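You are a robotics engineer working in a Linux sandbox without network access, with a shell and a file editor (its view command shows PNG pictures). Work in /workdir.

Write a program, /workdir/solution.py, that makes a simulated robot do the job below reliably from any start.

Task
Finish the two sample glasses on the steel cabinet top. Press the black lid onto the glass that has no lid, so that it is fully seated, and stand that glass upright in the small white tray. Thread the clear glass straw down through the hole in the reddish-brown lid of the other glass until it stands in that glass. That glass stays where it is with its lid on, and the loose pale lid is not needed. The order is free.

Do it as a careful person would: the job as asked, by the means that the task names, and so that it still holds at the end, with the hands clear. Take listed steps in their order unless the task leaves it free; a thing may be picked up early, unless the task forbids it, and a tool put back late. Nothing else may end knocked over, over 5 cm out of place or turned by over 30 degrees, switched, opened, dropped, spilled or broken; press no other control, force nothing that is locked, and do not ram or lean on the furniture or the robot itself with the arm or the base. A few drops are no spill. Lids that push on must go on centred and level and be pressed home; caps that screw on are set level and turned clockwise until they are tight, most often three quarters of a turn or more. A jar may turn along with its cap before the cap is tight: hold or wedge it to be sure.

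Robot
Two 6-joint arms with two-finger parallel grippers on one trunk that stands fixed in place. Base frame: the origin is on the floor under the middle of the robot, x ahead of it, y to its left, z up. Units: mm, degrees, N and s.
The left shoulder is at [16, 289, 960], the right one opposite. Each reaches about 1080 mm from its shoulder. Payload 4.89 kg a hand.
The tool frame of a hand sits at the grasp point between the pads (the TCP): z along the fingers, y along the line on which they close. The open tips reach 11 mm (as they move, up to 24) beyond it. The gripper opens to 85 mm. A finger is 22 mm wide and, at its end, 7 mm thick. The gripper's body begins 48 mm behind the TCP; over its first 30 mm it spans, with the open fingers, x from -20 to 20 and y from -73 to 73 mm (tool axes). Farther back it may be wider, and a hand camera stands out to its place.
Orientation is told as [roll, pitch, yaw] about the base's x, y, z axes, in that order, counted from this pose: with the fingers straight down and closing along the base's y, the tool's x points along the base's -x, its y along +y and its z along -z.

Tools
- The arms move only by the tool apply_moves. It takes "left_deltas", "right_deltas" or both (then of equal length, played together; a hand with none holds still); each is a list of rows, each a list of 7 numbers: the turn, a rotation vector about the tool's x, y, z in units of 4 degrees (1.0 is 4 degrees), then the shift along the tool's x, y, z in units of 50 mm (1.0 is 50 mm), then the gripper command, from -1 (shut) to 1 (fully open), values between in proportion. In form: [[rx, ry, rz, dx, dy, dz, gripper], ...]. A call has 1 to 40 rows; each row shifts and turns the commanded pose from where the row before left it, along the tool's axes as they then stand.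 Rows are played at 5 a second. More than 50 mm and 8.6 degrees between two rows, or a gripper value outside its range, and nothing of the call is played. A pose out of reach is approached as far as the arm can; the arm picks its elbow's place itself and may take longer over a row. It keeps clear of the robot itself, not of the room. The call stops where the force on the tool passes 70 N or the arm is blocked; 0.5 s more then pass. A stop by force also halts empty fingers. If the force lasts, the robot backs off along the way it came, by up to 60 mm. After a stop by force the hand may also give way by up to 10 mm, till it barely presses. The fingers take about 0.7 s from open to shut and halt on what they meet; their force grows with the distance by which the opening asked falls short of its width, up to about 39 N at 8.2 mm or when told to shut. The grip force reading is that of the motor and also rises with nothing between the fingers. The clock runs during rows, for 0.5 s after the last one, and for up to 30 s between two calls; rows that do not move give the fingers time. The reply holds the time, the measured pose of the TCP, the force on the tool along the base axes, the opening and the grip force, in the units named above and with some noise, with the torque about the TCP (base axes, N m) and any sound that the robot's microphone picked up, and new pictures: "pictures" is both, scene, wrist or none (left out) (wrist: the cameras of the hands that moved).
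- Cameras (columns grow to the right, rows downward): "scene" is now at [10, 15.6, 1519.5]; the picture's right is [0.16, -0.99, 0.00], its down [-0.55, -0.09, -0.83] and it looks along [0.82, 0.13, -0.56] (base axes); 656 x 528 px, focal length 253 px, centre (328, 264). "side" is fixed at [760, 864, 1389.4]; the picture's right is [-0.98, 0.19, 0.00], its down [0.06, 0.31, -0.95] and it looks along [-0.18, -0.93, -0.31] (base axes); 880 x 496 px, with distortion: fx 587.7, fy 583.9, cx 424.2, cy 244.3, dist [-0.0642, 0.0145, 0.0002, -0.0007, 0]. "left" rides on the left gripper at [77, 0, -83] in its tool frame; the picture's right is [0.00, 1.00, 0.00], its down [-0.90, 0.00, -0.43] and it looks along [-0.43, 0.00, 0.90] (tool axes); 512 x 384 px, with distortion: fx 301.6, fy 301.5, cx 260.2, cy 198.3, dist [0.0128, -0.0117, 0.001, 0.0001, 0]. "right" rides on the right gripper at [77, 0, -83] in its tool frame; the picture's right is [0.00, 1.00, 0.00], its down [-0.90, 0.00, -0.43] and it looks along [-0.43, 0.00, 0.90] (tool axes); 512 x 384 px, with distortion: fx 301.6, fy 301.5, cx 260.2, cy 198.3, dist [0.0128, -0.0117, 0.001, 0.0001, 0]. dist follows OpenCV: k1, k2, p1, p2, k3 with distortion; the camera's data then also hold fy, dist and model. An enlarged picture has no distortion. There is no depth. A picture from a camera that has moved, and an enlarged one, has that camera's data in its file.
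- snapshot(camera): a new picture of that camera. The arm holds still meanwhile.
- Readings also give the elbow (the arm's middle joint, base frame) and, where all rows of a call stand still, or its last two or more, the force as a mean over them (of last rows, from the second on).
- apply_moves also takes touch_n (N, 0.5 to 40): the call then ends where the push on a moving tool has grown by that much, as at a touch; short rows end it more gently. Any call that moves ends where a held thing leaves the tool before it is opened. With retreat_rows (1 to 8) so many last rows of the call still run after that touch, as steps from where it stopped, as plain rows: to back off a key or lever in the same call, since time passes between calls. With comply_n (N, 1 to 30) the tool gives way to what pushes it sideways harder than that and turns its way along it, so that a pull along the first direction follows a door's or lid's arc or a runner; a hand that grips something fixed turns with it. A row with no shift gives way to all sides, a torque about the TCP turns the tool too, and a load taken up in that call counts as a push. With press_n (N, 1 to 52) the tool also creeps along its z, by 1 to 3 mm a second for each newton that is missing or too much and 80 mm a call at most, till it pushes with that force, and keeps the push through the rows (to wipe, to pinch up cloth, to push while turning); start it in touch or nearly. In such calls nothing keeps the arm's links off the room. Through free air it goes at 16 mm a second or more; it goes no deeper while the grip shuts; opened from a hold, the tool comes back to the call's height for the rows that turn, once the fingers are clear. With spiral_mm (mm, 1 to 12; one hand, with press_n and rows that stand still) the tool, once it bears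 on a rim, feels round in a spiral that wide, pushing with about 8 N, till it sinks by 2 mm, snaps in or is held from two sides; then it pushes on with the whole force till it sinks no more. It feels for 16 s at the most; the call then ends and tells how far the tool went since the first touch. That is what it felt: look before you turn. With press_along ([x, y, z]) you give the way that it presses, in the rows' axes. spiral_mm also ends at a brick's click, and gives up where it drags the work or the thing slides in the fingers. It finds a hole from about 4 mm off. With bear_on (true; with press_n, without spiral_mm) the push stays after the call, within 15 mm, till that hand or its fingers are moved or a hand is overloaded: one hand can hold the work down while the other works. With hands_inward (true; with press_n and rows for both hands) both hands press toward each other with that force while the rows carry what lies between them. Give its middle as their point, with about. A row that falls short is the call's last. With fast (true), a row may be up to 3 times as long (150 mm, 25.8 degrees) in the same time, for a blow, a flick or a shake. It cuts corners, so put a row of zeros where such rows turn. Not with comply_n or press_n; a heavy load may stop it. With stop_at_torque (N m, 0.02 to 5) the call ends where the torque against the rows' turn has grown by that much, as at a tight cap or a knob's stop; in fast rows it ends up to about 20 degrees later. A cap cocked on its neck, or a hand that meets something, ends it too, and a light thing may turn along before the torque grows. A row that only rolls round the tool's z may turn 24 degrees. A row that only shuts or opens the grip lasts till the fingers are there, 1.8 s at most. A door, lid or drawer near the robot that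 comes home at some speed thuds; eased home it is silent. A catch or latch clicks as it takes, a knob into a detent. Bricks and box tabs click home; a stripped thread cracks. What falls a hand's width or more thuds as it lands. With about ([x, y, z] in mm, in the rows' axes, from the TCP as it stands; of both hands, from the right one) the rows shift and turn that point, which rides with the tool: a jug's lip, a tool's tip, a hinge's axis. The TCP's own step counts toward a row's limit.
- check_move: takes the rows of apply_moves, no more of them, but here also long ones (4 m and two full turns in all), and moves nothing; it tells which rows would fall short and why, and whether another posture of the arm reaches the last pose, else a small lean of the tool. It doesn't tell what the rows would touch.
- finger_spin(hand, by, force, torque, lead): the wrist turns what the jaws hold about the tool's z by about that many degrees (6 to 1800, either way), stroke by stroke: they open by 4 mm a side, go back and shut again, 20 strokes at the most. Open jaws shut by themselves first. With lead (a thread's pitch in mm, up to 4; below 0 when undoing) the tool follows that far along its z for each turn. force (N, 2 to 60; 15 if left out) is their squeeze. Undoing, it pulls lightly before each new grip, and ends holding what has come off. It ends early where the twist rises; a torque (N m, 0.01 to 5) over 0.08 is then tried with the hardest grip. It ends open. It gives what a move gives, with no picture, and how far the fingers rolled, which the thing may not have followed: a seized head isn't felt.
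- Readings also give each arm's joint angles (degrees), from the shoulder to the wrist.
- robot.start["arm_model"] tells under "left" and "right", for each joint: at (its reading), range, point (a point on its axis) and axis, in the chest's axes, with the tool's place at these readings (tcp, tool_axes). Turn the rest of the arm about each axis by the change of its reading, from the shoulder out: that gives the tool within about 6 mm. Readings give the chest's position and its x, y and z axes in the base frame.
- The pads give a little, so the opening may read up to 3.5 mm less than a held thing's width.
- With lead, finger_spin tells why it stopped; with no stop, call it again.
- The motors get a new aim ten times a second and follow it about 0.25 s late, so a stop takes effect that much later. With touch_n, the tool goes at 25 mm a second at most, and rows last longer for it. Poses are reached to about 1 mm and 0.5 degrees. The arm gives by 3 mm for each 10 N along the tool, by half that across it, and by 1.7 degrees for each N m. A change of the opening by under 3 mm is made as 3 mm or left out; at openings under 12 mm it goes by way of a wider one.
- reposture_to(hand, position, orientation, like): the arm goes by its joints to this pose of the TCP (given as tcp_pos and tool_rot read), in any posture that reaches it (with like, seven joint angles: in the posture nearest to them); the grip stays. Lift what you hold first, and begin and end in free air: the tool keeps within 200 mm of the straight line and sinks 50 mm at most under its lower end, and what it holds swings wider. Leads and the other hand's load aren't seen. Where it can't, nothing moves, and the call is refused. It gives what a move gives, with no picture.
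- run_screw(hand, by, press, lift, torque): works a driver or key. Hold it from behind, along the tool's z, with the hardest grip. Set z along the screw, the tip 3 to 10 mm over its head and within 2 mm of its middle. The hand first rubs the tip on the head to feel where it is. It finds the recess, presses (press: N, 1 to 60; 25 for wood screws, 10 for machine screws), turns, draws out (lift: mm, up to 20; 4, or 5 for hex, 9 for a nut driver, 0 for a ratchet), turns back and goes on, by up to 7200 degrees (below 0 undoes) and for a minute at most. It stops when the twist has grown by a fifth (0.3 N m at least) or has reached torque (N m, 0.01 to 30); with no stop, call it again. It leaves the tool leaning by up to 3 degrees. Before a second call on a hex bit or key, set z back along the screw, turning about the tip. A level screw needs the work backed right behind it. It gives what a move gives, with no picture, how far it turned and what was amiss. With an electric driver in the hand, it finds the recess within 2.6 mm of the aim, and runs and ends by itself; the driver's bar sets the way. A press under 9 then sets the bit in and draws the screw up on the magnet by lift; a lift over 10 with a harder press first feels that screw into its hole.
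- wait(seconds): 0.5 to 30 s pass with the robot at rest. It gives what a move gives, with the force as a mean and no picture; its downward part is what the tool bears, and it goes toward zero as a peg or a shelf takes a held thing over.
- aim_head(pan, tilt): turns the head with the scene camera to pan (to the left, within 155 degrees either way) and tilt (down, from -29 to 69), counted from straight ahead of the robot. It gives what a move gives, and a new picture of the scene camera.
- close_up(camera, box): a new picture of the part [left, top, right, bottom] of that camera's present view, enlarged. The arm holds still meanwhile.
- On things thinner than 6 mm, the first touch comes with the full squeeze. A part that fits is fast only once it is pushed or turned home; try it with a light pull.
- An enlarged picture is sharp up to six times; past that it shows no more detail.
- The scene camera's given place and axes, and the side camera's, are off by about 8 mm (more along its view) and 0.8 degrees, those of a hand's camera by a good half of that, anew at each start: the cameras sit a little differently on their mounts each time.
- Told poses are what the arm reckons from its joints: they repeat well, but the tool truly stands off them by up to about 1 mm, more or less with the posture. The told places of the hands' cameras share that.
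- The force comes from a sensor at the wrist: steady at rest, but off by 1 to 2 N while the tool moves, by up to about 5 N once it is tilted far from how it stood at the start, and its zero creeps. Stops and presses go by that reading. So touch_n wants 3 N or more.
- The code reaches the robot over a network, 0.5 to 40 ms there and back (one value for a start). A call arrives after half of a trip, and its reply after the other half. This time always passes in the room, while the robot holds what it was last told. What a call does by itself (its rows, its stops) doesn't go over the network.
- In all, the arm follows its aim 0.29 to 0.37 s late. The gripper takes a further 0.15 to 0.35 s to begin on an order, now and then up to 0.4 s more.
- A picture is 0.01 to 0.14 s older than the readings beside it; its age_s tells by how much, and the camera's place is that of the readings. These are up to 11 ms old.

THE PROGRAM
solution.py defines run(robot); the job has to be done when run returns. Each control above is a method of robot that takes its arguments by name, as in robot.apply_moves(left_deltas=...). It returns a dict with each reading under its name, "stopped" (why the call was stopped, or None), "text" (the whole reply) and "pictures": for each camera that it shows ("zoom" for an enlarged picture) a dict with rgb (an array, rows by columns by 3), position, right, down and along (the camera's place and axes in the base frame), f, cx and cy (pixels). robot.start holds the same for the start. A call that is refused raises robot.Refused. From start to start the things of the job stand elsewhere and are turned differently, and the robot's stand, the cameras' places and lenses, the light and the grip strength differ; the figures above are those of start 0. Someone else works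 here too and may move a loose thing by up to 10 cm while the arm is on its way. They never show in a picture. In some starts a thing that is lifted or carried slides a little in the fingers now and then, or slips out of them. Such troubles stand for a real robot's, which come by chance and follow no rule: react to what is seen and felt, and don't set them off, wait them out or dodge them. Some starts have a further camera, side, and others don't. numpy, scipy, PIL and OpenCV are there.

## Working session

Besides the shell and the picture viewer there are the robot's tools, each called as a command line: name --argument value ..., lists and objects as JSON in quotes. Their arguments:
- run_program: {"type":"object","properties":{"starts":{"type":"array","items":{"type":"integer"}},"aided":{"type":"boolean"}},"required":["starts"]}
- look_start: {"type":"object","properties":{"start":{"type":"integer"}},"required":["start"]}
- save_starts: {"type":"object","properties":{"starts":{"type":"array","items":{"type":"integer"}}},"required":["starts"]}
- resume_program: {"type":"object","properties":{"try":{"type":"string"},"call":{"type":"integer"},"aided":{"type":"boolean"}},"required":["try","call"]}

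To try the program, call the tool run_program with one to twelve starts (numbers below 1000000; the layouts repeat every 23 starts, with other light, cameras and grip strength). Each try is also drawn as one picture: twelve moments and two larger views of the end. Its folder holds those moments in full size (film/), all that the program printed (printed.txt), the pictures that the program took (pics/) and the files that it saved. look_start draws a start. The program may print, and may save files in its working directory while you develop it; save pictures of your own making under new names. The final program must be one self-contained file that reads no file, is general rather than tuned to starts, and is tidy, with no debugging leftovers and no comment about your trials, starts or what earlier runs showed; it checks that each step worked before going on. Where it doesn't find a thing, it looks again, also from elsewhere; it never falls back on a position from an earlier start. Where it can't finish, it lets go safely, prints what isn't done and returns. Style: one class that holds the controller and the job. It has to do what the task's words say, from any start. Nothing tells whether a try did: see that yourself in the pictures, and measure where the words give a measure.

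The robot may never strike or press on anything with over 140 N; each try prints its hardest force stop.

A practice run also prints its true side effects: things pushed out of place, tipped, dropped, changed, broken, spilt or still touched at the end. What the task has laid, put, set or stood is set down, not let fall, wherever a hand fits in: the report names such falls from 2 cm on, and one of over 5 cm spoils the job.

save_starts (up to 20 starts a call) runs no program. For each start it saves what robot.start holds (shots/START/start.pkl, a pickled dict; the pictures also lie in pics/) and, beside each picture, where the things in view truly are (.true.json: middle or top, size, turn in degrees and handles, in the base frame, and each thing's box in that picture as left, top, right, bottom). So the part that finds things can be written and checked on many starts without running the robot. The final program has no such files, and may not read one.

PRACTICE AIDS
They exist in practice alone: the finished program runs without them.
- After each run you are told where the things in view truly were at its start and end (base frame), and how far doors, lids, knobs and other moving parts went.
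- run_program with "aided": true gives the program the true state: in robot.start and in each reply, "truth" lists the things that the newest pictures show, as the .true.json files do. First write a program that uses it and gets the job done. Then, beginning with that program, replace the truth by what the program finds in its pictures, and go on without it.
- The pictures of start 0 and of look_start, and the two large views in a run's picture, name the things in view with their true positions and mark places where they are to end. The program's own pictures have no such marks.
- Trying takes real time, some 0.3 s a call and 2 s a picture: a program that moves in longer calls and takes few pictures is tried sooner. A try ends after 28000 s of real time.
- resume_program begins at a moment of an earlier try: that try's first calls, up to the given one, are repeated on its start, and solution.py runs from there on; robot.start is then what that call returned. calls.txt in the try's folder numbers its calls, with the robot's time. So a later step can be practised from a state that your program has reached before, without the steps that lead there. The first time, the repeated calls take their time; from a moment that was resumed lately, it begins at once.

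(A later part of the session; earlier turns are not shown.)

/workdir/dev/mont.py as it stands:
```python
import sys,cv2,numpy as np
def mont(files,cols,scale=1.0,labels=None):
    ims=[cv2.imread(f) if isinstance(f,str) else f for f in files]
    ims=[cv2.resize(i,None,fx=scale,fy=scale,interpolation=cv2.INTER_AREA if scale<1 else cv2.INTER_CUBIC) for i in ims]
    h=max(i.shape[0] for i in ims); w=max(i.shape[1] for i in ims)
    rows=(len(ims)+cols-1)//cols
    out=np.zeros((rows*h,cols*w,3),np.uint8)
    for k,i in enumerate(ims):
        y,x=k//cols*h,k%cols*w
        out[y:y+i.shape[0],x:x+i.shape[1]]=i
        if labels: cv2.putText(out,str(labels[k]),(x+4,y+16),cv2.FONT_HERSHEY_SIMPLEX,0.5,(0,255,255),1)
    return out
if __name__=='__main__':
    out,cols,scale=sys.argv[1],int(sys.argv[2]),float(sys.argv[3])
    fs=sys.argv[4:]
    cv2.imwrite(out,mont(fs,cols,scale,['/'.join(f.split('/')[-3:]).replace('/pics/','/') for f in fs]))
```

```bash
cd /workdir && cat src/e_cap.py
```

```text
    # ------------------------------------------------------------------ the glass

    @staticmethod
    def drum(axes, foot, radius, height):
        """Small spheres, in tool axes, round an upright cylinder whose foot lies at `foot` from the TCP."""
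        points = [foot + (radius - 5) * heading(a) + z * UP
                  for a in range(0, 360, 45) for z in np.linspace(5, height - 5, 2 + int(height // 70))]
        return np.column_stack([np.array(points) @ axes, np.full(len(points), 5.0)])

    def side_grip(self, spot, yaw):
        """The tool pose that holds the glass standing at a spot."""
        height, depth = (CAPPED_GRIP, -4) if self.capped else (GLASS_GRIP, 3)
        return at_height(spot, self.top + height) + depth * heading(yaw), attitude(yaw, GRIP_LEAN)

    def grip_heading(self):
        return np.degrees(np.arctan2(*self.aim["left"][1][1::-1, 2]))

    def clasp_glass(self):
        """Shut the left hand, which lies open round the glass or just before it, on the glass."""
        spot, yaw = self.things["glass"], self.grip_heading()
        place, axes = self.side_grip(spot, yaw)
        self.way_out["left"] = -95 * heading(yaw)
        if abs(self.aim["left"][0][2] - place[2]) > 5:
            self.line("left", at_height(place - 55 * heading(yaw), self.aim["left"][0][2]), step=10)
            self.line("left", place - 55 * heading(yaw), step=12)
        self.line("left", place, axes, step=10)
        self.settle("left", place, axes, within=1.0)
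        height, widths = (CAPPED_HEIGHT, (70, 79)) if self.capped else (GLASS_HEIGHT, (62, 75))
        self.hold("left", "glass", self.drum(axes, at_height(spot, self.top) - place, GLASS_RADIUS, height), *widths)
        self.note("clasped", self.width("left"))

    def take_glass(self):
        """Take hold of the glass from the side with the left hand."""
        checked = None
        for _ in range(4):
            spot = self.locate("glass", HANDS)
            self.park("right")
            self.grip("left", 85)
            grips = [(yaw, *self.side_grip(spot, yaw)) for yaw in range(-135, 91, 5)]
            options = [(0, [(place - 95 * heading(yaw), axes), (place, axes)]) for yaw, place, axes in grips]
            self.travel("left", *self.best_of("left", options, ignore=("glass",))[0])
            seen, score = self.spot_round(self.photo("left"), spot, 110, "glass")
            ahead, aside = (seen - spot)[:2] @ turn(UP, self.grip_heading())[:2, :2]
            self.note("side", ahead, aside, score)
            in_place = not self.capped and score > 0.2 and abs(aside) < 7 and -15 < ahead < 28
            if in_place or (checked is not None and apart(spot, checked) < 5):
                return self.clasp_glass()
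            checked = spot
        raise Trouble("the glass does not keep still")

    def room_for_cap(self, left):
        """The right hand's room for picking up the cap while the left hand stands at a pose."""
        yaws, spot = range(-180, 180, 30), at_height(self.things["cap"], self.top + CAP_GRIP)
        room = np.min([self.room("right", [spot + z * UP] * len(yaws), [attitude(yaw) for yaw in yaws],
                                 ("cap", "table"), left, width=85)[1] for z in (0, 60)], 0)
        return max(room[first:first + 4].min() for first in range(len(yaws) - 3))

    def elbow_room(self, spot):
        """How much room there is to spare round the glass if it stands at a spot."""
        posts = self.posts(())
        margins = np.where(posts[:, 3] > self.top + 25, 85, GLASS_RADIUS)
        return min(np.min(np.linalg.norm(posts[:, :2] - spot[:2], axis=1) - posts[:, 2] - margins), self.inside(spot) - 60)

    def work_place(self):
        """The left hand's pose with the glass on a free spot where both hands have room."""
        spots, options = [], []
        for x, y in itertools.product(range(380, 760, 20), range(-160, 320, 20)):
            spot = np.array([x, y, self.top])
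            gap = self.elbow_room(spot)
            if gap > 10 and apart(spot, self.base) < 790:
                way = apart(spot, self.aim["left"][0]) + apart(spot, self.things["tray"])
                spots.append((way / 80 + apart(spot, [480, 100]) / 40 - min(gap, 40) / 5, spot))
        for (cost, spot), yaw in itertools.product(sorted(spots, key=lambda option: option[0])[:80:2], range(-90, 91, 15)):
            place, axes = self.side_grip(spot, yaw)
            cramped = self.solve("left", *self.between(self.aim["left"], (place, axes)))[1].min() < -8
            cost += abs(yaw + 40) / 15 + 2 * max(0, 20 - self.room_for_cap((place, axes))) + 40 * cramped
            options.append((cost, [(place, axes), (place + 40 * UP, axes), (place - 95 * heading(yaw), axes)]))
        return self.best_of("left", options, enough=12, ignore=("arm",), width=85, load=np.zeros((0, 4)))[0]

    def carry_glass(self, place, axes):
        """Take the held glass, low and upright, to where the hand has this pose, till it stands there."""
        del self.way_out["left"]
        self.shift("left", CARRY * UP, step=8)
        self.travel("left", place + CARRY * UP, axes, level=True, ignore=("table",))
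        self.stand_glass()

    def stand_glass(self):
        """Lower the held glass till it stands."""
        if not self.lower("left", 2 * OVER_RIM):
            raise Trouble("the glass finds nothing to stand on")
        self.way_out["left"] = -95 * heading(self.grip_heading())
        self.note("stood", self.aim["left"][0][2] - self.side_grip(AHEAD, 0)[0][2], self.width("left"))

    def leave_glass(self):
        """Open the left hand, which stays round the standing glass."""
        self.things["glass"] = self.pose("left")[0]
        self.way_out["left"] = -95 * heading(self.grip_heading())
        self.open("left")

    def regrip_glass(self):
        """Let go of the glass, see how deep it stands between the fingers and take a fresh hold of it."""
        self.leave_glass()
        guess, along = self.things["glass"], heading(self.grip_heading())
        target = at_height(guess, self.top + (CAPPED_HEIGHT if self.capped else GLASS_HEIGHT))
        spot = self.spot("glass", [self.photo(self.view(["right"], target, 210), target, 90)], guess, 30, doubt=0.5)
        if spot is None or apart(spot, guess) > 22:
            raise Trouble("the glass does not stand in the left hand")
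        self.things["glass"] = guess + (spot - guess) @ along * along
        self.clasp_glass()
        return spot

    def beside_tray(self, tray):
        """The left hand's pose with the glass on a free spot from which it can go straight into the tray."""
        options = []
        for bearing, yaw in itertools.product(range(0, 360, 20), range(-130, 91, 10)):
            spot = at_height(tray, self.top) + 125 * heading(bearing)
            (beside, axes), (within, _) = self.side_grip(spot, yaw), self.side_grip(tray, yaw)
            if self.elbow_room(spot) > -10:
                hindrance = 18 - self.room_along("left", [self.aim["left"], (beside, axes)], ignore=("table", "arm"))
                cost = (apart(beside, self.aim["left"][0]) / 40 + abs(yaw - self.grip_heading()) / 20
                        + max(0, 10 - self.elbow_room(spot)) + max(0, hindrance) / 4)
                options.append((cost, [(beside, axes), (within, axes), (within - 95 * heading(yaw), axes)]))
        return self.best_of("left", options, width=85, load=np.zeros((0, 4)))[0]

    def pass_rim(self, tray):
        """Lift the glass from beside the tray into it. The way slopes, so a glass that has slid down is felt."""
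        start, within = self.aim["left"][0], self.side_grip(tray, self.grip_heading())[0]
        del self.way_out["left"]
        self.shift("left", OVER_RIM * UP, step=8)
        if self.line("left", at_height(within, start[2] + TRAY_HEIGHT + 7), step=5, touch_n=4):
            trouble = "the glass touched something on its way into the tray"
        elif not self.tray_in_place(tray):
            trouble = "the tray is no longer in its place"
        else:
            return self.stand_glass()
        self.shift("left", 20 * UP, step=8)
        self.line("left", at_height(start, self.aim["left"][0][2]), step=12)
        raise Trouble(trouble)

    def stand_in_tray(self):
        """Stand the capped glass in the middle of the tray."""
        tray = self.locate("tray")
        if self.idle("left"):
            self.take_glass()
        else:
            self.regrip_glass()
        self.park("right")
        if apart(self.aim["left"][0], tray) > 110:
            place, axes = self.beside_tray(tray)
            self.carry_glass(place, axes)
            if self.aim["left"][0][2] > place[2] + 5:
                self.leave_glass()
                self.things["glass"] += 4 * heading(self.grip_heading())
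                self.clasp_glass()
        before = self.aim["left"][0]
        self.pass_rim(tray)
        rise = self.aim["left"][0][2] - before[2]
        self.leave_glass()
        self.withdraw("left")
        offset = np.abs((self.locate("glass", HANDS) - tray)[:2] @ turn(UP, tray[2])[:2, :2])
        self.note("in tray", offset, rise)
        on_floor = apart(before, tray) < 60 or rise > TRAY_FLOOR / 2
        if not on_floor or (offset > np.array(TRAY_SIZE) / 2 - GLASS_RADIUS - 2).any():
            raise Trouble("the glass does not stand in the tray")

    def tray_in_place(self, tray):
        """Whether the tray, partly hidden by the hovering glass, shows where it was."""
        target = at_height(tray, self.top + TRAY_HEIGHT)
        for camera in ("scene", "right"):
            if camera == "right":
                self.view([camera], target, 380, (45, 55))
            place, score = self.spot_tray(self.photo(camera, target, 170), tray, 125)
            self.note("tray again", place - tray, score)
            if score > 0.3 and apart(place, tray) < 22:
                return True
        return False

    # ------------------------------------------------------------------ the cap

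    def measure_rim(self, guess):
        """The middle of the glass's rim from two opposite views, in which the camera's errors cancel."""
        rim = at_height(guess, self.top + GLASS_HEIGHT - 1)
        options = [(0, [(rim + 95 * UP, attitude(yaw + part)) for part in (0, 90, 180)]) for yaw in range(-180, 1, 15)]
        found = []
        for pose in self.best_of("right", options)[::2]:
            self.travel("right", *pose)
            middle, roundness = self.concentric(self.photo("right", rim, 55), rim, rim[2], 28, 39)
            self.note("rim", middle, roundness)
            found.append(middle)
            if roundness < 0.1 or apart(middle, found[0]) > 5:
                raise Trouble("the glass's rim was not seen")
        return np.mean(found, 0) + UP

    def take_cap(self):
        """Pick the cap up from above with the right hand, centred between the fingers both ways."""
        hand, height = "right", self.top + CAP_GRIP
        self.grip(hand, 85)
        for _ in range(4):
            spot = at_height(self.things["cap"], height)
            options = [(0, [(spot + 60 * UP, attitude(yaw)), (spot, attitude(yaw)), (spot, attitude(yaw + swing))])
                       for yaw in range(-180, 180, 15) for swing in (90, -90)]
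            above, first, second = self.best_of(hand, options, ignore=("cap", "table"))
            self.travel(hand, *above)
            seen = self.spot("cap", [self.photo(hand)], spot, 30, doubt=0.7)
            if seen is not None and apart(seen, spot) < 3.5:
                break
            self.locate("cap")
        else:
            raise Trouble("the cap does not keep still")
        self.way_out[hand] = 60 * UP
        if self.line(hand, *first, step=5, touch_n=5):
            raise Trouble("the fingers met the cap")
        self.settle(hand, *first)
        self.grip(hand, 0)
        self.grip(hand, 85)
        self.line(hand, *second)
        self.settle(hand, *second)
        self.hold(hand, "cap", self.drum(second[1], -CAP_GRIP * UP, CAP_RADIUS, CAP_HEIGHT), 72, 78)

    def twist_cap(self, rim, yaw):
        """Work the cap's plug into the glass: set on slightly tilted, it finds its way in under a light, steady twist."""
        hand, centre = "right", rim.copy()

        def go(height, yaw, tilt, aside=1.0, **options):
            axes = attitude(yaw) @ turn([1, 0, 0], tilt)
            return self.line(hand, centre + height * UP + aside * heading(yaw + 90) - axes @ PLUG, axes, about=PLUG, **options)

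        def level():
            place, axes = self.pose(hand)
            return (place + axes @ PLUG)[2] - rim[2]

        go(30, yaw, 1.2, -2.5)
        for step in (1.5, 0.5):
            go(level() + 3, yaw, 1.2, -2.5)
            if not go(-8, yaw, 1.2, -2.5, step=step, touch_n=3):
                raise Trouble("the cap did not meet the glass")
        met = level()
        height = met - 1.5
        go(height, yaw, 1.2, -2.5)
        go(height, yaw, 1.2, step=0.5)
        log = []
        for stroke in range(20):
            force = np.array(self.state[hand + "_wrist_force"])
            centre[:2] += 0.15 * (force + 3 * heading(yaw + 90))[:2]
            height += 0.27 * (force[2] - 4)
            yaw -= 7.5
            go(height, yaw, max(0.5, 1.2 - stroke / 19), degrees=0.4)
            log.append(round(level(), 1))
            if stroke >= 13 and level() < met - 2.0:
                break
        self.note("twist", round(met, 1), *log, centre - rim)
        go(height, yaw + 4, 0, degrees=1)
        for _ in range(12):
            centre[:2] += 0.15 * np.array(self.state[hand + "_wrist_force"][:2])
            height -= 3
            if go(height, yaw + 4, 0, step=1.5) or self.state[hand + "_wrist_force"][2] > 18:
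                break
        sunk = met - level()
        go(level() - 1, yaw + 4, 0)
        self.note("sunk", sunk)
        return sunk

    def press(self, spot, force):
        """Press straight down with the shut fingers of the right hand; tells the height of their tips under load."""
        hand, tips = "right", self.finger_tips(0) * UP
        self.line(hand, spot + tips, step=12)
        self.shift(hand, -25 * UP, step=2, touch_n=4)
        for _ in range(12):
            lacking = force - self.state[hand + "_wrist_force"][2]
            if lacking < 0 or self.shift(hand, -min(6, 2 + lacking / 3) * UP, step=2):
                break
        height = (self.pose(hand)[0] - tips)[2]
        self.line(hand, spot + tips, step=10)
        return height

    def press_home(self, spot):
        """Press the started cap home, in the middle and round its edge, and feel that it sits level and fully down."""
        self.grip("right", 0)
        above = at_height(spot, self.top + GLASS_HEIGHT + CAP_HEIGHT + 5)
        for _ in range(2):
            self.press(above, 50)
            heights = np.array([self.press(above + 22 * heading(a), 50) for a in (0, 180, 90, 270)])
            heights -= self.top + CAPPED_HEIGHT
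            self.note("pressed", heights, self.snapped)
            if np.ptp(heights) < 1.2 and heights.mean() < (4.5 if self.snapped else 3):
                return self.withdraw("right")
        raise Trouble("the cap is not fully seated")

    def start_cap(self):
        """The left hand holds the glass on a free spot while the right one sets the cap into it; tells that spot."""
        for name in ("straw", "tray", "cap"):
            self.locate(name)
        self.take_glass()
        self.carry_glass(*self.work_place())
        rim = self.measure_rim(self.regrip_glass())
        self.take_cap()
        self.withdraw("right")
        hover = rim + (CAP_GRIP + 35) * UP
        options = [(abs(yaw - 60) / 10, [(hover - 30 * UP, attitude(yaw - part)) for part in (0, 75, 150)])
                   for yaw in range(-30, 181, 15)]
        axes = self.best_of("right", options, enough=10, least=-12, load=np.zeros((0, 4)))[0][1]
        self.travel("right", hover, axes, level=True)
        self.settle("right", hover, axes)
        self.way_out["right"], self.snapped = 45 * UP, False
        if self.twist_cap(rim, np.degrees(np.arctan2(-axes[0, 1], axes[1, 1]))) < 1.9:
            raise Trouble("the cap does not start into the glass")
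        spot = self.pose("right")[0]
        self.open("right")
        self.shift("right", 40 * UP, step=12)
        self.capped = True
        return spot

    def cap_glass(self):
        """Put the cap on the glass, unless it is there already, and press it home."""
        if not self.capped:
            return self.press_home(self.start_cap())
        above = at_height(self.locate("glass"), self.top + CAPPED_HEIGHT + 70)
        self.travel("right", *self.best_of("right", [(0, [(above, attitude(yaw))]) for yaw in range(-180, 180, 15)])[0])
        self.way_out["right"] = 45 * UP
        self.press_home(above)
```

```bash
cd /workdir && cat src/b_kin.py src/c_move.py; cat dev/b.sh dev/aid.py dev/pic.py dev/sd.py dev/s1.py
```

```text
    # ------------------------------------------------------------------ kinematics

    def read_arm_model(self, start):
        """Link sizes of the right arm; the left one is its mirror image."""
        model = start["arm_model"]["right"]
        point, axis = np.array(model["point"]), np.array(model["axis"])
        across = axis[1]
        self.base = point[0] + start["chest position"]
        self.offsets = (point[[1, 3, 5]] - point[0]) @ across
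        self.links = (np.linalg.norm(np.cross(point[3] - point[1], across)), np.linalg.norm(point[4] - point[3]),
                      abs((point[6] - point[5]) @ axis[5]), abs((model["tcp"] - point[5]) @ axis[6]))
        self.limits = np.delete(np.array(model["range"]), 2, axis=0)

    def solve(self, hand, places, axes):
        """Joint angles, spare travel (degrees) and arm spheres for a series of tool poses."""
        places, axes = np.reshape(places, (-1, 3)), np.reshape(axes, (-1, 3, 3))
        side = MIRROR if hand == "left" else np.ones(3)
        tool_x, tool_z = axes[:, :, 0] * side, axes[:, :, 2] * side
        upper, fore, link, tool = self.links
        wrist = places * side - tool * tool_z - self.base
        spread = np.maximum(np.hypot(wrist[:, 0], wrist[:, 1]), self.offsets[2] + 1)
        pan = np.arctan2(wrist[:, 1], wrist[:, 0]) - np.arcsin(self.offsets[2] / spread)
        out = np.stack([np.cos(pan), np.sin(pan), 0 * pan], 1)
        across = np.cross(UP, out)
        bend = np.arccos(np.clip((tool_z * across).sum(1), -1, 1))
        pitch = np.arctan2(-(tool_z * out).sum(1), -tool_z[:, 2])
        ahead = np.cos(pitch)[:, None] * out - np.sin(pitch)[:, None] * UP
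        knuckle = wrist - link * ahead
        reach, rise = (knuckle * out).sum(1), knuckle[:, 2]
        cosine = (reach ** 2 + rise ** 2 - upper ** 2 - fore ** 2) / (2 * upper * fore)
        elbow = np.arccos(np.clip(cosine, -1, 1))
        lift = np.arctan2(reach, rise) - np.arctan2(fore * np.sin(elbow), upper + fore * np.cos(elbow))
        roll = np.arctan2((tool_x * np.cross(ahead, tool_z)).sum(1), -(tool_x * ahead).sum(1))
        angles = np.degrees(np.stack([pan, lift, elbow, lift + elbow - pitch, bend, roll], 1))
        angles[:, 3] = (angles[:, 3] + 76) % 360 - 76
        spare = np.minimum(angles - self.limits[:, 0], self.limits[:, 1] - angles).min(1) - 4
        spare = np.minimum.reduce([spare, angles[:, 2] - 16, angles[:, 4] - 14, (spread - 200) / 4])

        joint = upper * (np.sin(lift)[:, None] * out + np.cos(lift)[:, None] * UP)
        inner = (self.offsets[1] - self.offsets[2]) * across + knuckle
        limbs = [(self.offsets[0] * across, joint + self.offsets[0] * across, 6, 64),
                 (joint, inner, 8, 50), (inner - 20 * across, knuckle, 4, 47),
                 (knuckle - 20 * ahead, wrist, 3, 47), (wrist - 20 * tool_z, wrist + 125 * tool_z, 5, 45)]
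        centres = np.concatenate([np.linspace(a, b, n, axis=1) for a, b, n, _ in limbs], 1)
        radii = np.concatenate([[r] * n for _, _, n, r in limbs])
        return angles, spare, (centres + self.base) * side, radii

    @staticmethod
    def finger_tips(width):
        """How far the finger tips reach beyond the TCP at an opening."""
        return 11 + 13 * np.sqrt(max(0.0, 1 - (width / 85) ** 2))

    def spheres(self, hand, places, axes, width=None, load=None):
        """Joint angles, spare travel and the spheres that cover arm, gripper, camera and load."""
        places, axes = np.reshape(places, (-1, 3)), np.reshape(axes, (-1, 3, 3))
        width = self.state[hand + "_grip_width"] if width is None else width
        half, tip = width / 2, self.finger_tips(width)
        finger = [[6, half + 4, tip - 6, 6], [-6, half + 4, tip - 6, 6], [0, half + 3, tip - 22, 12],
                  [0, half + 9, tip - 45, 15], [0, 35 + half / 2, -60, 20], [0, 36, -85, 24]]
        body = [[0, 0, -75, 28], [0, 0, -105, 40], [80, 0, -93, 30], [55, 0, -115, 22]]
        parts = np.vstack([body, finger, finger * np.array([1, -1, 1, 1]),
                           self.load[hand] if load is None else load])
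        angles, spare, centres, radii = self.solve(hand, places, axes)
        held = places[:, None] + np.einsum("nij,kj->nki", axes, parts[:, :3])
        return angles, spare, np.concatenate([centres, held], 1), np.concatenate([radii, parts[:, 3]])

    def posts(self, ignore):
        """The things on the cabinet and the robot's mast as upright cylinders (x, y, radius, top)."""
        posts = [[0.0, 0.0, 80.0, 1620.0]]
        shapes = {"glass": (GLASS_RADIUS + 2, CAPPED_HEIGHT),
                  "jar": (GLASS_RADIUS, LID_TOP), "cap": (CAP_RADIUS, CAP_HEIGHT),
                  "spare": (LID_RADIUS, 15.0), "tray": (72.0, TRAY_HEIGHT),
                  "standing straw": (GLASS_RADIUS, STRAW_LENGTH + 10)}
        for name, thing in self.things.items():
            if name in ignore:
                continue
            if name == "straw":
                posts += [[*(thing[:2] + s * heading(thing[2])[:2]), 10.0, self.top + 2 * STRAW_RADIUS]
                          for s in np.linspace(-92, 92, 11)]
            else:
                posts.append([thing[0], thing[1], shapes[name][0], self.top + shapes[name][1]])
        return np.array(posts)

    def inside(self, points):
        """How far points lie inside the cabinet's top."""
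        inward = unit(np.cross(np.roll(self.corners, -1, 0) - self.corners, UP))
        return (points @ inward.T - (self.corners * inward).sum(1)).min(-1)

    def room(self, hand, places, axes, ignore=(), other_pose=None, **hand_shape):
        """Joint angles and the least room (mm) around the arm at each pose; below 0 where it can't be."""
        angles, spare, centres, radii = self.spheres(hand, places, axes, **hand_shape)
        posts = self.posts(ignore)
        beside = np.linalg.norm(centres[:, :, None, :2] - posts[:, :2], axis=-1) - posts[:, 2]
        above = centres[:, :, None, 2] - posts[:, 3]
        gaps = np.hypot(np.maximum(beside, 0), np.maximum(above, 0)) + np.minimum(np.maximum(beside, above), 0)
        gaps = gaps.min(2)
        floor = centres[:, :, 2] - self.top + (radii < 21) * (30 if "table" in ignore else 0)
        gaps = np.minimum(gaps, np.where(centres[:, :, 0] > 120, floor, np.inf))
        if not self.surveyed:
            gaps[:, 14:] = np.minimum(gaps[:, 14:], floor[:, 14:] - LID_TOP)
        if self.corners is not None:
            normal = unit(np.cross(self.corners[3] - self.corners[2], UP))
            gaps = np.minimum(gaps, (centres - self.corners[2]) @ normal - (8 if self.surveyed else 30))
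        own = np.linalg.norm(centres[:, 26:, None] - centres[:, None, :14], axis=-1) - radii[:14]
        gaps[:, 26:] = np.minimum(gaps[:, 26:], own.min(2) - 28)
        if "arm" not in ignore:
            other = other_than(hand)
            _, _, others, sizes = self.spheres(other, *(other_pose or self.pose(other)))
            near = np.linalg.norm(centres[:, :, None] - others[0], axis=-1) - sizes - 15 * (sizes > 25)
            gaps = np.minimum(gaps, near.min(2))
        return angles, np.minimum((gaps - radii).min(1), np.where(spare > 0, 15 + 2 * spare, spare - 1))

    @staticmethod
    def between(start, goal, step=30.0, degrees=6.0, about=np.zeros(3)):
        """Poses after `start` up to `goal`; the tool's point `about` goes in a straight line."""
        (p0, r0), (p1, r1) = start, goal
        swing = Rotation.from_matrix(r0.T @ r1).as_rotvec()
        count = int(max(1, np.ceil(np.linalg.norm(p1 - p0) / step - 1e-6),
                        np.ceil(np.degrees(np.linalg.norm(swing)) / degrees - 1e-6)))
        share = np.arange(1, count + 1)[:, None] / count
        axes = r0 @ Rotation.from_rotvec(share * swing).as_matrix()
        a0, a1 = p0 + r0 @ about, p1 + r1 @ about
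        return a0 + share * (a1 - a0) - axes @ about, axes

    def room_along(self, hand, poses, **options):
        """The least room on straight legs through the poses; below 0 where a joint would jump."""
        legs = [self.between(a, b, 20.0, 5.0) for a, b in zip(poses, poses[1:])]
        places = np.concatenate([[poses[0][0]]] + [leg[0] for leg in legs])
        axes = np.concatenate([[poses[0][1]]] + [leg[1] for leg in legs])
        angles, room = self.room(hand, places, axes, **options)
        return room.min() if np.abs(np.diff(angles, axis=0)).max(initial=0) < 25 else -100.0

    def pose_at(self, hand, angles):
        """Tool poses for a series of joint angles."""
        pan, lift, elbow, wrist, bend, roll = np.radians(angles).T[:, :, None]
        out = np.hstack([np.cos(pan), np.sin(pan), 0 * pan])
        across = np.cross(UP, out)
        pitch = lift + elbow - wrist
        ahead = np.cos(pitch) * out - np.sin(pitch) * UP
        tool_z = np.sin(bend) * np.cross(ahead, -across) + np.cos(bend) * across
        tool_x = np.sin(roll) * np.cross(ahead, tool_z) - np.cos(roll) * ahead
        upper, fore, link, tool = self.links
        places = (self.base + self.offsets[2] * across + link * ahead + tool * tool_z
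                  + (upper * np.sin(lift) + fore * np.sin(lift + elbow)) * out
                  + (upper * np.cos(lift) + fore * np.cos(lift + elbow)) * UP)
        side = MIRROR if hand == "left" else np.ones(3)
        tool_x, tool_z = tool_x * side, tool_z * side
        return places * side, np.stack([tool_x, np.cross(tool_z, tool_x), tool_z], 2)

    def route(self, hand, goal, level=False, ignore=()):
        """Poses on a free way to the goal; a level way keeps the load upright, and low if it can."""
        start = self.aim[hand]
        angles, room = self.room(hand, [start[0], goal[0]], [start[1], goal[1]], ignore)
        need = room.min() - 2
        if room[1] < -2:
            raise NoWay(f"the {hand} hand has no room at {np.round(goal[0])}")
        count = 1 + int(np.abs(angles[1] - angles[0]).max() // 25)
        share = np.linspace(0, 1, count + 1)[:, None]
        swing = Rotation.from_matrix(start[1].T @ goal[1]).as_rotvec()
        ways = [(start[0] + share * (goal[0] - start[0]), start[1] @ Rotation.from_rotvec(share * swing).as_matrix())]
        if not level or start[1][2, 2] < -0.99:
            ways.append(self.pose_at(hand, angles[0] + share * (angles[1] - angles[0])))
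        refusals = 0
        for trial in range(900):
            places, axes = ways[trial % len(ways)]
            detour = np.zeros((2, 3))
            if trial >= len(ways):
                size = min(30 + 1.5 * trial, 200)
                detour = self.rng.normal(0, 0.5 * size, (2, 3))
                detour[:, 2] = self.rng.uniform(0, max(0, trial - 300) / 3 if level else 1.5 * size, 2)
            places = places + (1 - share) * detour[0] + share * detour[1]
            poses = [start, *zip(places, axes), goal]
            if self.room_along(hand, poses, ignore=ignore) >= min(need, 18 - max(0, trial - 500) / 30):
                rows = self.rows(hand, *zip(*poses[1:]))
                if "fall short" not in self.call("check_move", **{hand + "_deltas": rows})["text"]:
                    return poses[1:]
                refusals += 1
                if refusals > 12:
                    break
        raise NoWay(f"the {hand} hand finds no free way to {np.round(goal[0])}")

    # ------------------------------------------------------------------ motion

    def call(self, name, **arguments):
        reply = getattr(self.robot, name)(**arguments)
        if "left_tcp_pos" in reply:
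            self.state = reply
        self.snapped |= bool(re.search("heard:.*snap", reply["text"]))
        return reply

    def pose(self, hand):
        """The measured place and axes of a tool."""
        angles = self.state[hand + "_tool_rot"]
        return (np.array(self.state[hand + "_tcp_pos"], float),
                Rotation.from_euler("xyz", angles, degrees=True).as_matrix() @ DOWN)

    def width(self, hand):
        return self.state[hand + "_grip_width"]

    def rows(self, hand, places, axes):
        """The rows that lead from the commanded pose through the given ones."""
        rows, (before, turned) = [], self.aim[hand]
        for place, frame in zip(places, axes):
            swing = Rotation.from_matrix(turned.T @ frame).as_rotvec(degrees=True)
            rows.append([*map(float, swing / 4), *map(float, turned.T @ (place - before) / 50), self.jaws[hand]])
            before, turned = place, frame
        return rows

    def play(self, hand, places, axes, **options):
        """Send a hand through the poses, one a row. Tells why it was stopped, or None."""
        for first in range(0, len(places), 40):
            part = places[first:first + 40], axes[first:first + 40]
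            reply = self.call("apply_moves", **{hand + "_deltas": self.rows(hand, *part)}, **options)
            stopped = reply["stopped"] or ("out of reach" if "out of reach" in reply["text"] else None)
            self.aim[hand] = self.pose(hand) if stopped else (part[0][-1], part[1][-1])
            if len(self.load[hand]) and ("left the tool" in (stopped or "") or self.width(hand) < 4):
                name, self.load[hand] = self.taken_from[hand][0], np.zeros((0, 4))
                if name == "glass":
                    self.leave_glass()
                raise Slip(f"the {name} slipped out of the {hand} hand")
            if stopped:
                return stopped
        return None

    def line(self, hand, place, axes=None, step=30.0, degrees=6.0, about=np.zeros(3), **options):
        """Move a hand in a straight line. Tells why it was stopped, or None."""
        goal = (np.array(place, float), self.aim[hand][1] if axes is None else axes)
        return self.play(hand, *self.between(self.aim[hand], goal, step, degrees, about), **options)

    def shift(self, hand, offset, **options):
        return self.line(hand, self.aim[hand][0] + offset, **options)

    def lower(self, hand, depth):
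        """Go down, by `depth` at most, till the load stands on something; tells whether it does."""
        goal, free = self.aim[hand][0] - depth * UP, self.rest(hand)[0][2]
        for _ in range(6):
            if not self.line(hand, goal, step=1.5, touch_n=5):
                break
            self.shift(hand, -3 * UP)
            borne = self.rest(hand)[0][2] - free
            self.note("borne", borne)
            if borne > 3:
                self.shift(hand, 2.5 * UP)
                return True
        return False

    def settle(self, hand, place, axes, within=0.5):
        """Bring the measured pose of a free hand onto the wanted one."""
        for _ in range(4):
            now, turned = self.pose(hand)
            off = np.degrees(Rotation.from_matrix(turned.T @ axes).magnitude())
            self.aim[hand] = (now, turned)
            if np.linalg.norm(now - place) < within and off < 0.3:
                return
            self.line(hand, place, axes)

    def travel(self, hand, place, axes, level=False, ignore=()):
        """Take a hand through free air to a pose."""
        goal = (np.array(place, float), axes)
        poses = [self.aim[hand], *self.route(hand, goal, level, ignore)]
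        pace = (22.0, 5.0) if len(self.load[hand]) else (42.0, 7.5)
        legs = [self.between(a, b, *pace) for a, b in zip(poses, poses[1:] + [goal])]
        stopped = self.play(hand, *(np.concatenate(part) for part in zip(*legs)))
        now, turned = self.pose(hand)
        miss = np.linalg.norm(now - goal[0]) + 100 * Rotation.from_matrix(turned.T @ axes).magnitude()
        if stopped or miss > 25:
            self.aim[hand] = (now, turned)
            raise Trouble(f"the {hand} hand did not get through: {stopped}")
        if miss > 3:
            self.settle(hand, *goal, within=1.5)

    def grip(self, hand, width):
        """Set the opening (0 is the full squeeze) and tell the opening reached."""
        self.jaws[hand] = float(np.clip(width / 42.5 - 1, -1, 1))
        self.rest(hand)
        return self.width(hand)

    def rest(self, hand, rows=3):
        """Hold still; tells the mean force and torque at the wrist."""
        self.call("apply_moves", **{hand + "_deltas": [[0, 0, 0, 0, 0, 0, self.jaws[hand]]] * rows})
        return np.array(self.state[hand + "_wrist_force"]), np.array(self.state[hand + "_wrist_torque"])

    def idle(self, hand):
        return hand not in self.way_out and not len(self.load[hand])

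    def park(self, hand):
        """Take an idle hand out of the way and out of the head's sight line."""
        side = 1 if hand == "left" else -1
        place = np.array([300, side * 330, 1260])
        if self.idle(hand) and np.linalg.norm(self.aim[hand][0] - place) > 20:
            self.travel(hand, place, attitude(-side * 10))

    def hold(self, hand, name, spheres, low, high):
        """Shut the fingers on a thing of a known width; from here on it counts as the hand's load."""
        if not low < self.grip(hand, 0) < high:
            raise Trouble(f"the {hand} hand missed the {name}")
        self.load[hand], self.taken_from[hand] = spheres, (name, self.aim[hand], self.things.pop(name))

    def open(self, hand, width=85):
        """Open the fingers round what stands between them."""
        self.load[hand] = np.zeros((0, 4))
        self.grip(hand, width)

    def withdraw(self, hand):
        """Take a hand back out by the way that it came in."""
        if hand in self.way_out:
            self.shift(hand, self.way_out.pop(hand), step=12)

    def best_of(self, hand, options, enough=25.0, least=0.0, **shape):
        """Of (cost, poses) options the poses with room enough and the least cost, give or take the variety."""
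        here = self.solve(hand, *self.aim[hand])[0][0]
        best, choice = -np.inf, None
        for cost, poses in options:
            room = self.room_along(hand, poses, **shape)
            effort = np.abs(self.solve(hand, *poses[0])[0][0] - here).max()
            merit = min(room, enough) - cost - effort / 60 + self.variety * self.rng.normal()
            if room > least and merit > best:
                best, choice = merit, poses
        if choice is None:
            raise NoWay(f"the {hand} hand finds no room to work")
        return choice

#!/bin/bash
# b.sh runfile [params]
cd /workdir; cat src/[a-y]_*.py dev/aid.py dev/$1.py | sed "s/PARAMS/$2/" > solution.py

np.set_printoptions(precision=2,suppress=True,linewidth=170)
NAMES=dict(glass='drinking glass',jar='dark-lidded drinking glass',cap='black plastic lid',tray='white weighing tray',straw='glass straw')
class Aided(Job):
    def tru(s,cam='side'):
        try: r=s.call('snapshot',camera=cam)
        except s.robot.Refused: r=s.call('snapshot',camera='scene')
        return {t['name']:t for t in r.get('truth',[])}
    def know(s):
        th={t['name']:t for t in s.robot.start.get('truth',[])}
        for k,name in NAMES.items():
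            if name in th:
                t=th[name]; c=t.get('centre') or t['top']; s.things[k]=np.array([c[0],c[1],t['yaw']])
    def table(s,lid):
        c=np.array([lid[0]-219,lid[1]+64,911.]); u,v=heading(45)*618,heading(-45)*600
        s.corners=np.array([c,c+u,c+u+v,c+v])
    def show(s,*keys,cam='left'):
        t=s.tru(cam); return [(t[NAMES[k]]['centre'],t[NAMES[k]]['tilt'],t[NAMES[k]]['yaw']) if NAMES[k] in t else None for k in keys]
    def lidsetup(s):
        s.jaws={'left':-1.,'right':-1.}
        g,l=s.show('glass','cap',cam='right'); s.c=np.array([g[0][0],g[0][1],0.]); s.a=np.array([0,0,27.]); s.z0=1059.
        p,R=s.pose('right'); s.c[:2]-=np.array(l[0][:2])-(p+R@[0,0,11])[:2]
    def P(s,yaw,z,off,al,**k):
        R=attitude(yaw)@turn([1,0,0],al); low=turn(UP,yaw)@[0,1,0]
        return s.line('right',s.c+[0,0,s.z0+z]+off*low-R@s.a,R,about=s.a,**k)
    def zp(s): p,R=s.pose('right'); return (p+R@s.a)[2]-s.z0
    def rep(s,tag=''):
        g,l=s.show('glass','cap',cam='right'); F=s.state['right_wrist_force']; T=s.state['right_wrist_torque']; R=s.pose('right')[1]
        f=R.T@F
        return '%s%.1f/%d,%d F%.0f(%.0f,%.0f) T%.1f g%d r%d'%(tag,s.zp(),l[0][2]-1075,l[1],F[2],f[0],f[1],T[2],g[2],l[2]-g[2])
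import glob,sys,cv2,os; sys.path.insert(0,'/workdir/dev')
from mont import mont
# pic.py run:call,call ... 
ims=[];lab=[]
for a in sys.argv[1:]:
    r,ks=a.split(':'); d=glob.glob(f'/workdir/runs/{r}')[0]
    fs=sorted(glob.glob(d+'/pics/*_zoom.png'),key=lambda f:int(os.path.basename(f).split('_')[0])); calls=[l.split() for l in open(d+'/calls.txt') if 'close_up' in l][-len(fs):]
    m={int(c[0]):f for c,f in zip(calls,fs)}
    for k in map(int,ks.split(',')):
        k=max(x for x in m if x<=k); ims.append(cv2.resize(cv2.imread(m[k]),(512,384))); lab.append(f'{r} {k}')
cv2.imwrite('/tmp/m1.png',mont(ims,min(4,len(ims)),.95,lab))
"""straw samples from the runs' pictures"""
import sys,os,re; sys.path.insert(0,'/workdir/dev')
from off import *
def build(d):
    n=int(d.split('start')[1]); j=load(n%23); T=dict(j.things); C=j.corners
    fs=sorted(glob.glob(d+'/pics/*_zoom.png'),key=lambda f:int(os.path.basename(f).split('_')[0])); calls=[int(l.split()[0]) for l in open(d+'/calls.txt') if 'close_up' in l]
    F=dict(zip(calls,fs)); j.state=dict(j.state)
    def pic(k,cam):
        m=json.load(open(F[k][:-3]+'json'))
        p=dict(camera=cam,rgb=cv2.imread(F[k])[...,::-1].copy(),f=m['f'],centre=np.array([m['cx'],m['cy']]),place=np.array(m['position']),frame=np.column_stack([m[x] for x in('right','down','along')]))
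        if cam=='scene': p['open']=np.ones(p['rgb'].shape[:2],np.uint8)
        else:
            R=p['frame']@j.mount[cam][1].T; p['open']=j.past_fingers(p,p['place']-R@j.mount[cam][0],R)
        return p
    L=[l.split() for l in open(d+'/log.txt').read().replace('[',' ').replace(']',' ').split('\n') if l and l[0]!='>']
    kc=[int(l[0]) for l in L if l[2]=='calibrated'][0]; ks=[k for k in calls if k<=kc][-14:]; S=[]
    for i,k in enumerate(ks):
        if i%7 in (1,4): continue
        p=pic(k,HANDS[i//7]); h=j.spot_hole(p,at_height(T['jar'],1065),70)
        if h is not None: S.append((p,h))
    hole,miss=j.fit_cameras(S); hp=pic(calls[0],'scene'); j.fit_cabinet([hp],np.array([*AHEAD[:2],45]),200,20); told=j.corners.copy()
    j.top=hole[2]-LID_TOP; j.corners=C+(j.top-911)*UP; lid=hole-2*UP
    j.fit_head(hp,[(a,b,.15) for a,b in zip(told,j.corners)]+[(j.spot_lid(hp,lid,70,'jar')[0],lid,.5)])
    things={k:T[k] for k in('jar','cap','glass','tray')}; out=[]
    for l in L:
        k=int(l[0])
        if l[2]=='pinch': break
        if l[2]=='sunk': things={'jar':T['jar'],'tray':T['tray'],'glass':T['tray']}|{k:v for k,v in things.items() if k=='spare'}
        if l[2:4]==['spot','spare']: things['spare']=np.array(l[5:8],float)
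        if l[2:4]==['spot','straw']:
            cam=l[4]; res=np.array(l[5:9],float); i=calls.index(k)
            if cam=='scene': P=[pic(calls[0] if k==kc else k,cam)]; kind='head'
            else:
                P=[pic(k,cam)]; kind='sweep'
                if P[0]['f']>330: P=[pic(calls[i-1],cam)]+P; kind='close'
            out.append(dict(kind=kind,pics=P,res=res,things=dict(things),call=k))
    for i in (1,4,8,11): out.append(dict(kind='wide',pics=[pic(ks[i],HANDS[i//7])],res=np.zeros(4),things={k:T[k] for k in('jar','cap','glass','tray')},call=ks[i]))
    return dict(n=n,trim=j.trim,top=j.top,corners=j.corners,straw=T['straw'],samples=out,miss=miss)
def job(D,s):
    j=JOB; j.trim=D['trim']; j.top=D['top']; j.corners=D['corners']; j.things=dict(s['things']); return j
JOB=load(0)
if __name__=='__main__':
    os.makedirs('/tmp/sd',exist_ok=True)
    for d in sorted(sum([glob.glob(f'/workdir/runs/{r}_*') for r in sys.argv[1:]],[])):
        try: D=build(d)
        except Exception as e: print(d,repr(e)); continue
        pickle.dump(D,open('/tmp/sd/'+d.split('/')[-1]+'.pkl','wb'))
        print(d.split('/')[-1],'%.1f'%D['miss'],*['%s%s%.2f'%(s['kind'][0],'+' if abs(serr(s['res'][:3],D['straw'])[1])<20 and apart(s['res'],D['straw'])<120 else '-',s['res'][3]) for s in D['samples'][:-4][:14]])
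import os; os.environ['OMP_NUM_THREADS']='1'
import sys; sys.path.insert(0,'/workdir/dev')
from sd import *
cv2.setNumThreads(1)
grain=1.4
def mean(image,along,across): return cv2.blur(image,(int(across/grain)|1,int(along/grain)|1),borderType=cv2.BORDER_CONSTANT)
def fine(j,picture,near,reach,sig):
    points,rgb,shown=j.chart(picture,near,j.top+STRAW_RADIUS,reach,grain); detail=j.brightness(rgb)
    ground=cv2.medianBlur((46*detail).astype(np.uint8),15)
    shown&=cv2.morphologyEx(ground,cv2.MORPH_GRADIENT,np.ones((5,5)))<10
    shown=ndimage.binary_erosion(shown&j.in_sight(picture,points,'straw'),iterations=3)
    for _ in range(2): detail=detail-cv2.GaussianBlur(detail,(0,0),sig/grain)
    level=np.median(np.abs(detail[shown])) if shown.any() else 1.
    return np.dstack([np.tanh(detail/(7*level+1e-4))*shown,shown]).astype(np.float32)
def scores(j,pics,near,T,sig,cfgs,reach=125):
    layers=[fine(j,p,near,reach+130,sig) for p in pics]; size=len(layers[0]); steps=(np.arange(size)-(size-1)/2)*grain
    R=np.zeros((len(cfgs),2))-9
    for yaw in np.arange(0,180,2.):
        W=[cv2.split(cv2.warpAffine(l,cv2.getRotationMatrix2D(((size-1)/2,)*2,-yaw,1),(size,size))) for l in layers]
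        pts=near[:2]+steps[:,None,None]*heading(yaw)[:2]+steps[:,None]*heading(yaw+90)[:2]-T[:2]
        al,ac=np.abs(pts@heading(T[2])[:2]),np.abs(pts@heading(T[2]+90)[:2]); ok=np.hypot(steps[:,None],steps)<reach
        tr=ok&(al<25)&(ac<8)&(skew(yaw,T[2])<4); fa=ok&((ac>35)|(skew(yaw,T[2])>20))
        for i,(stretch,level,cap,off) in enumerate(cfgs):
            st=0
            for d,s in W:
                e=mean(mean(d,stretch,0)**2,0,8); b=mean(e,25,14); b=np.maximum(np.roll(b,11,1),np.roll(b,-11,1))
                st=st+np.clip(np.log((e+level)/(b+level)),0,cap)-off*s
            sc=mean(st/len(W),200,6)
            if tr.any(): R[i,0]=max(R[i,0],sc[tr].max())
            R[i,1]=max(R[i,1],sc[fa].max())
    return R
if __name__=='__main__':
    sig=float(sys.argv[1]); cfgs=eval(sys.argv[2]); out=[]; names=[]
    for f in sorted(glob.glob('/tmp/sd/*.pkl')):
        D=pickle.load(open(f,'rb')); seen=0
        for s in D['samples']:
            if s['kind']!='close' or s['res'][3]>0.62: continue
            seen+=1
            if seen>7: break
            j=job(D,s); p=s['pics'][-1]; near=p['place']+p['frame'][:,2]*(j.top-p['place'][2])/p['frame'][2,2]
            R=scores(j,s['pics'],near,D['straw'],sig,cfgs)
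            if apart(near,D['straw'])>50: R[:,0]=np.nan
            out.append(R); names.append(f[8:-4]+':%d'%s['call'])
    A=np.array(out); np.set_printoptions(precision=2)
    for i,c in enumerate(cfgs): print(sig,c,'true',np.sort(A[:,i,0])[:7],'false',np.sort(A[:,i,1])[::-1][:5],len(A))
    k=np.argsort(-A[:,0,1])[:3]; print([(names[i],A[i,0]) for i in k]); k=np.argsort(A[:,0,0])[:4]; print([(names[i],A[i,0]) for i in k])
```

```bash
cd /workdir && python dev/pic.py '122_start85:47,59,60,66,72,78,106,112' && cat runs/122_start85/printed.txt | head -30; ls runs/122_start85
```

```text
cap_glass: the straw was not found
thread_straw: the straw was not found
thread_straw: no hand has room to pinch the straw
thread_straw: no hand has room to pinch the straw
thread_straw: no hand has room to pinch the straw
thread_straw: no hand has room to pinch the straw
thread_straw: no hand has room to pinch the straw
thread_straw: no hand has room to pinch the straw
thread_straw: the left hand missed the straw
Not done: the straw is not threaded.
calls.txt
film
film.png
log.txt
pics
printed.txt
solution.py
```

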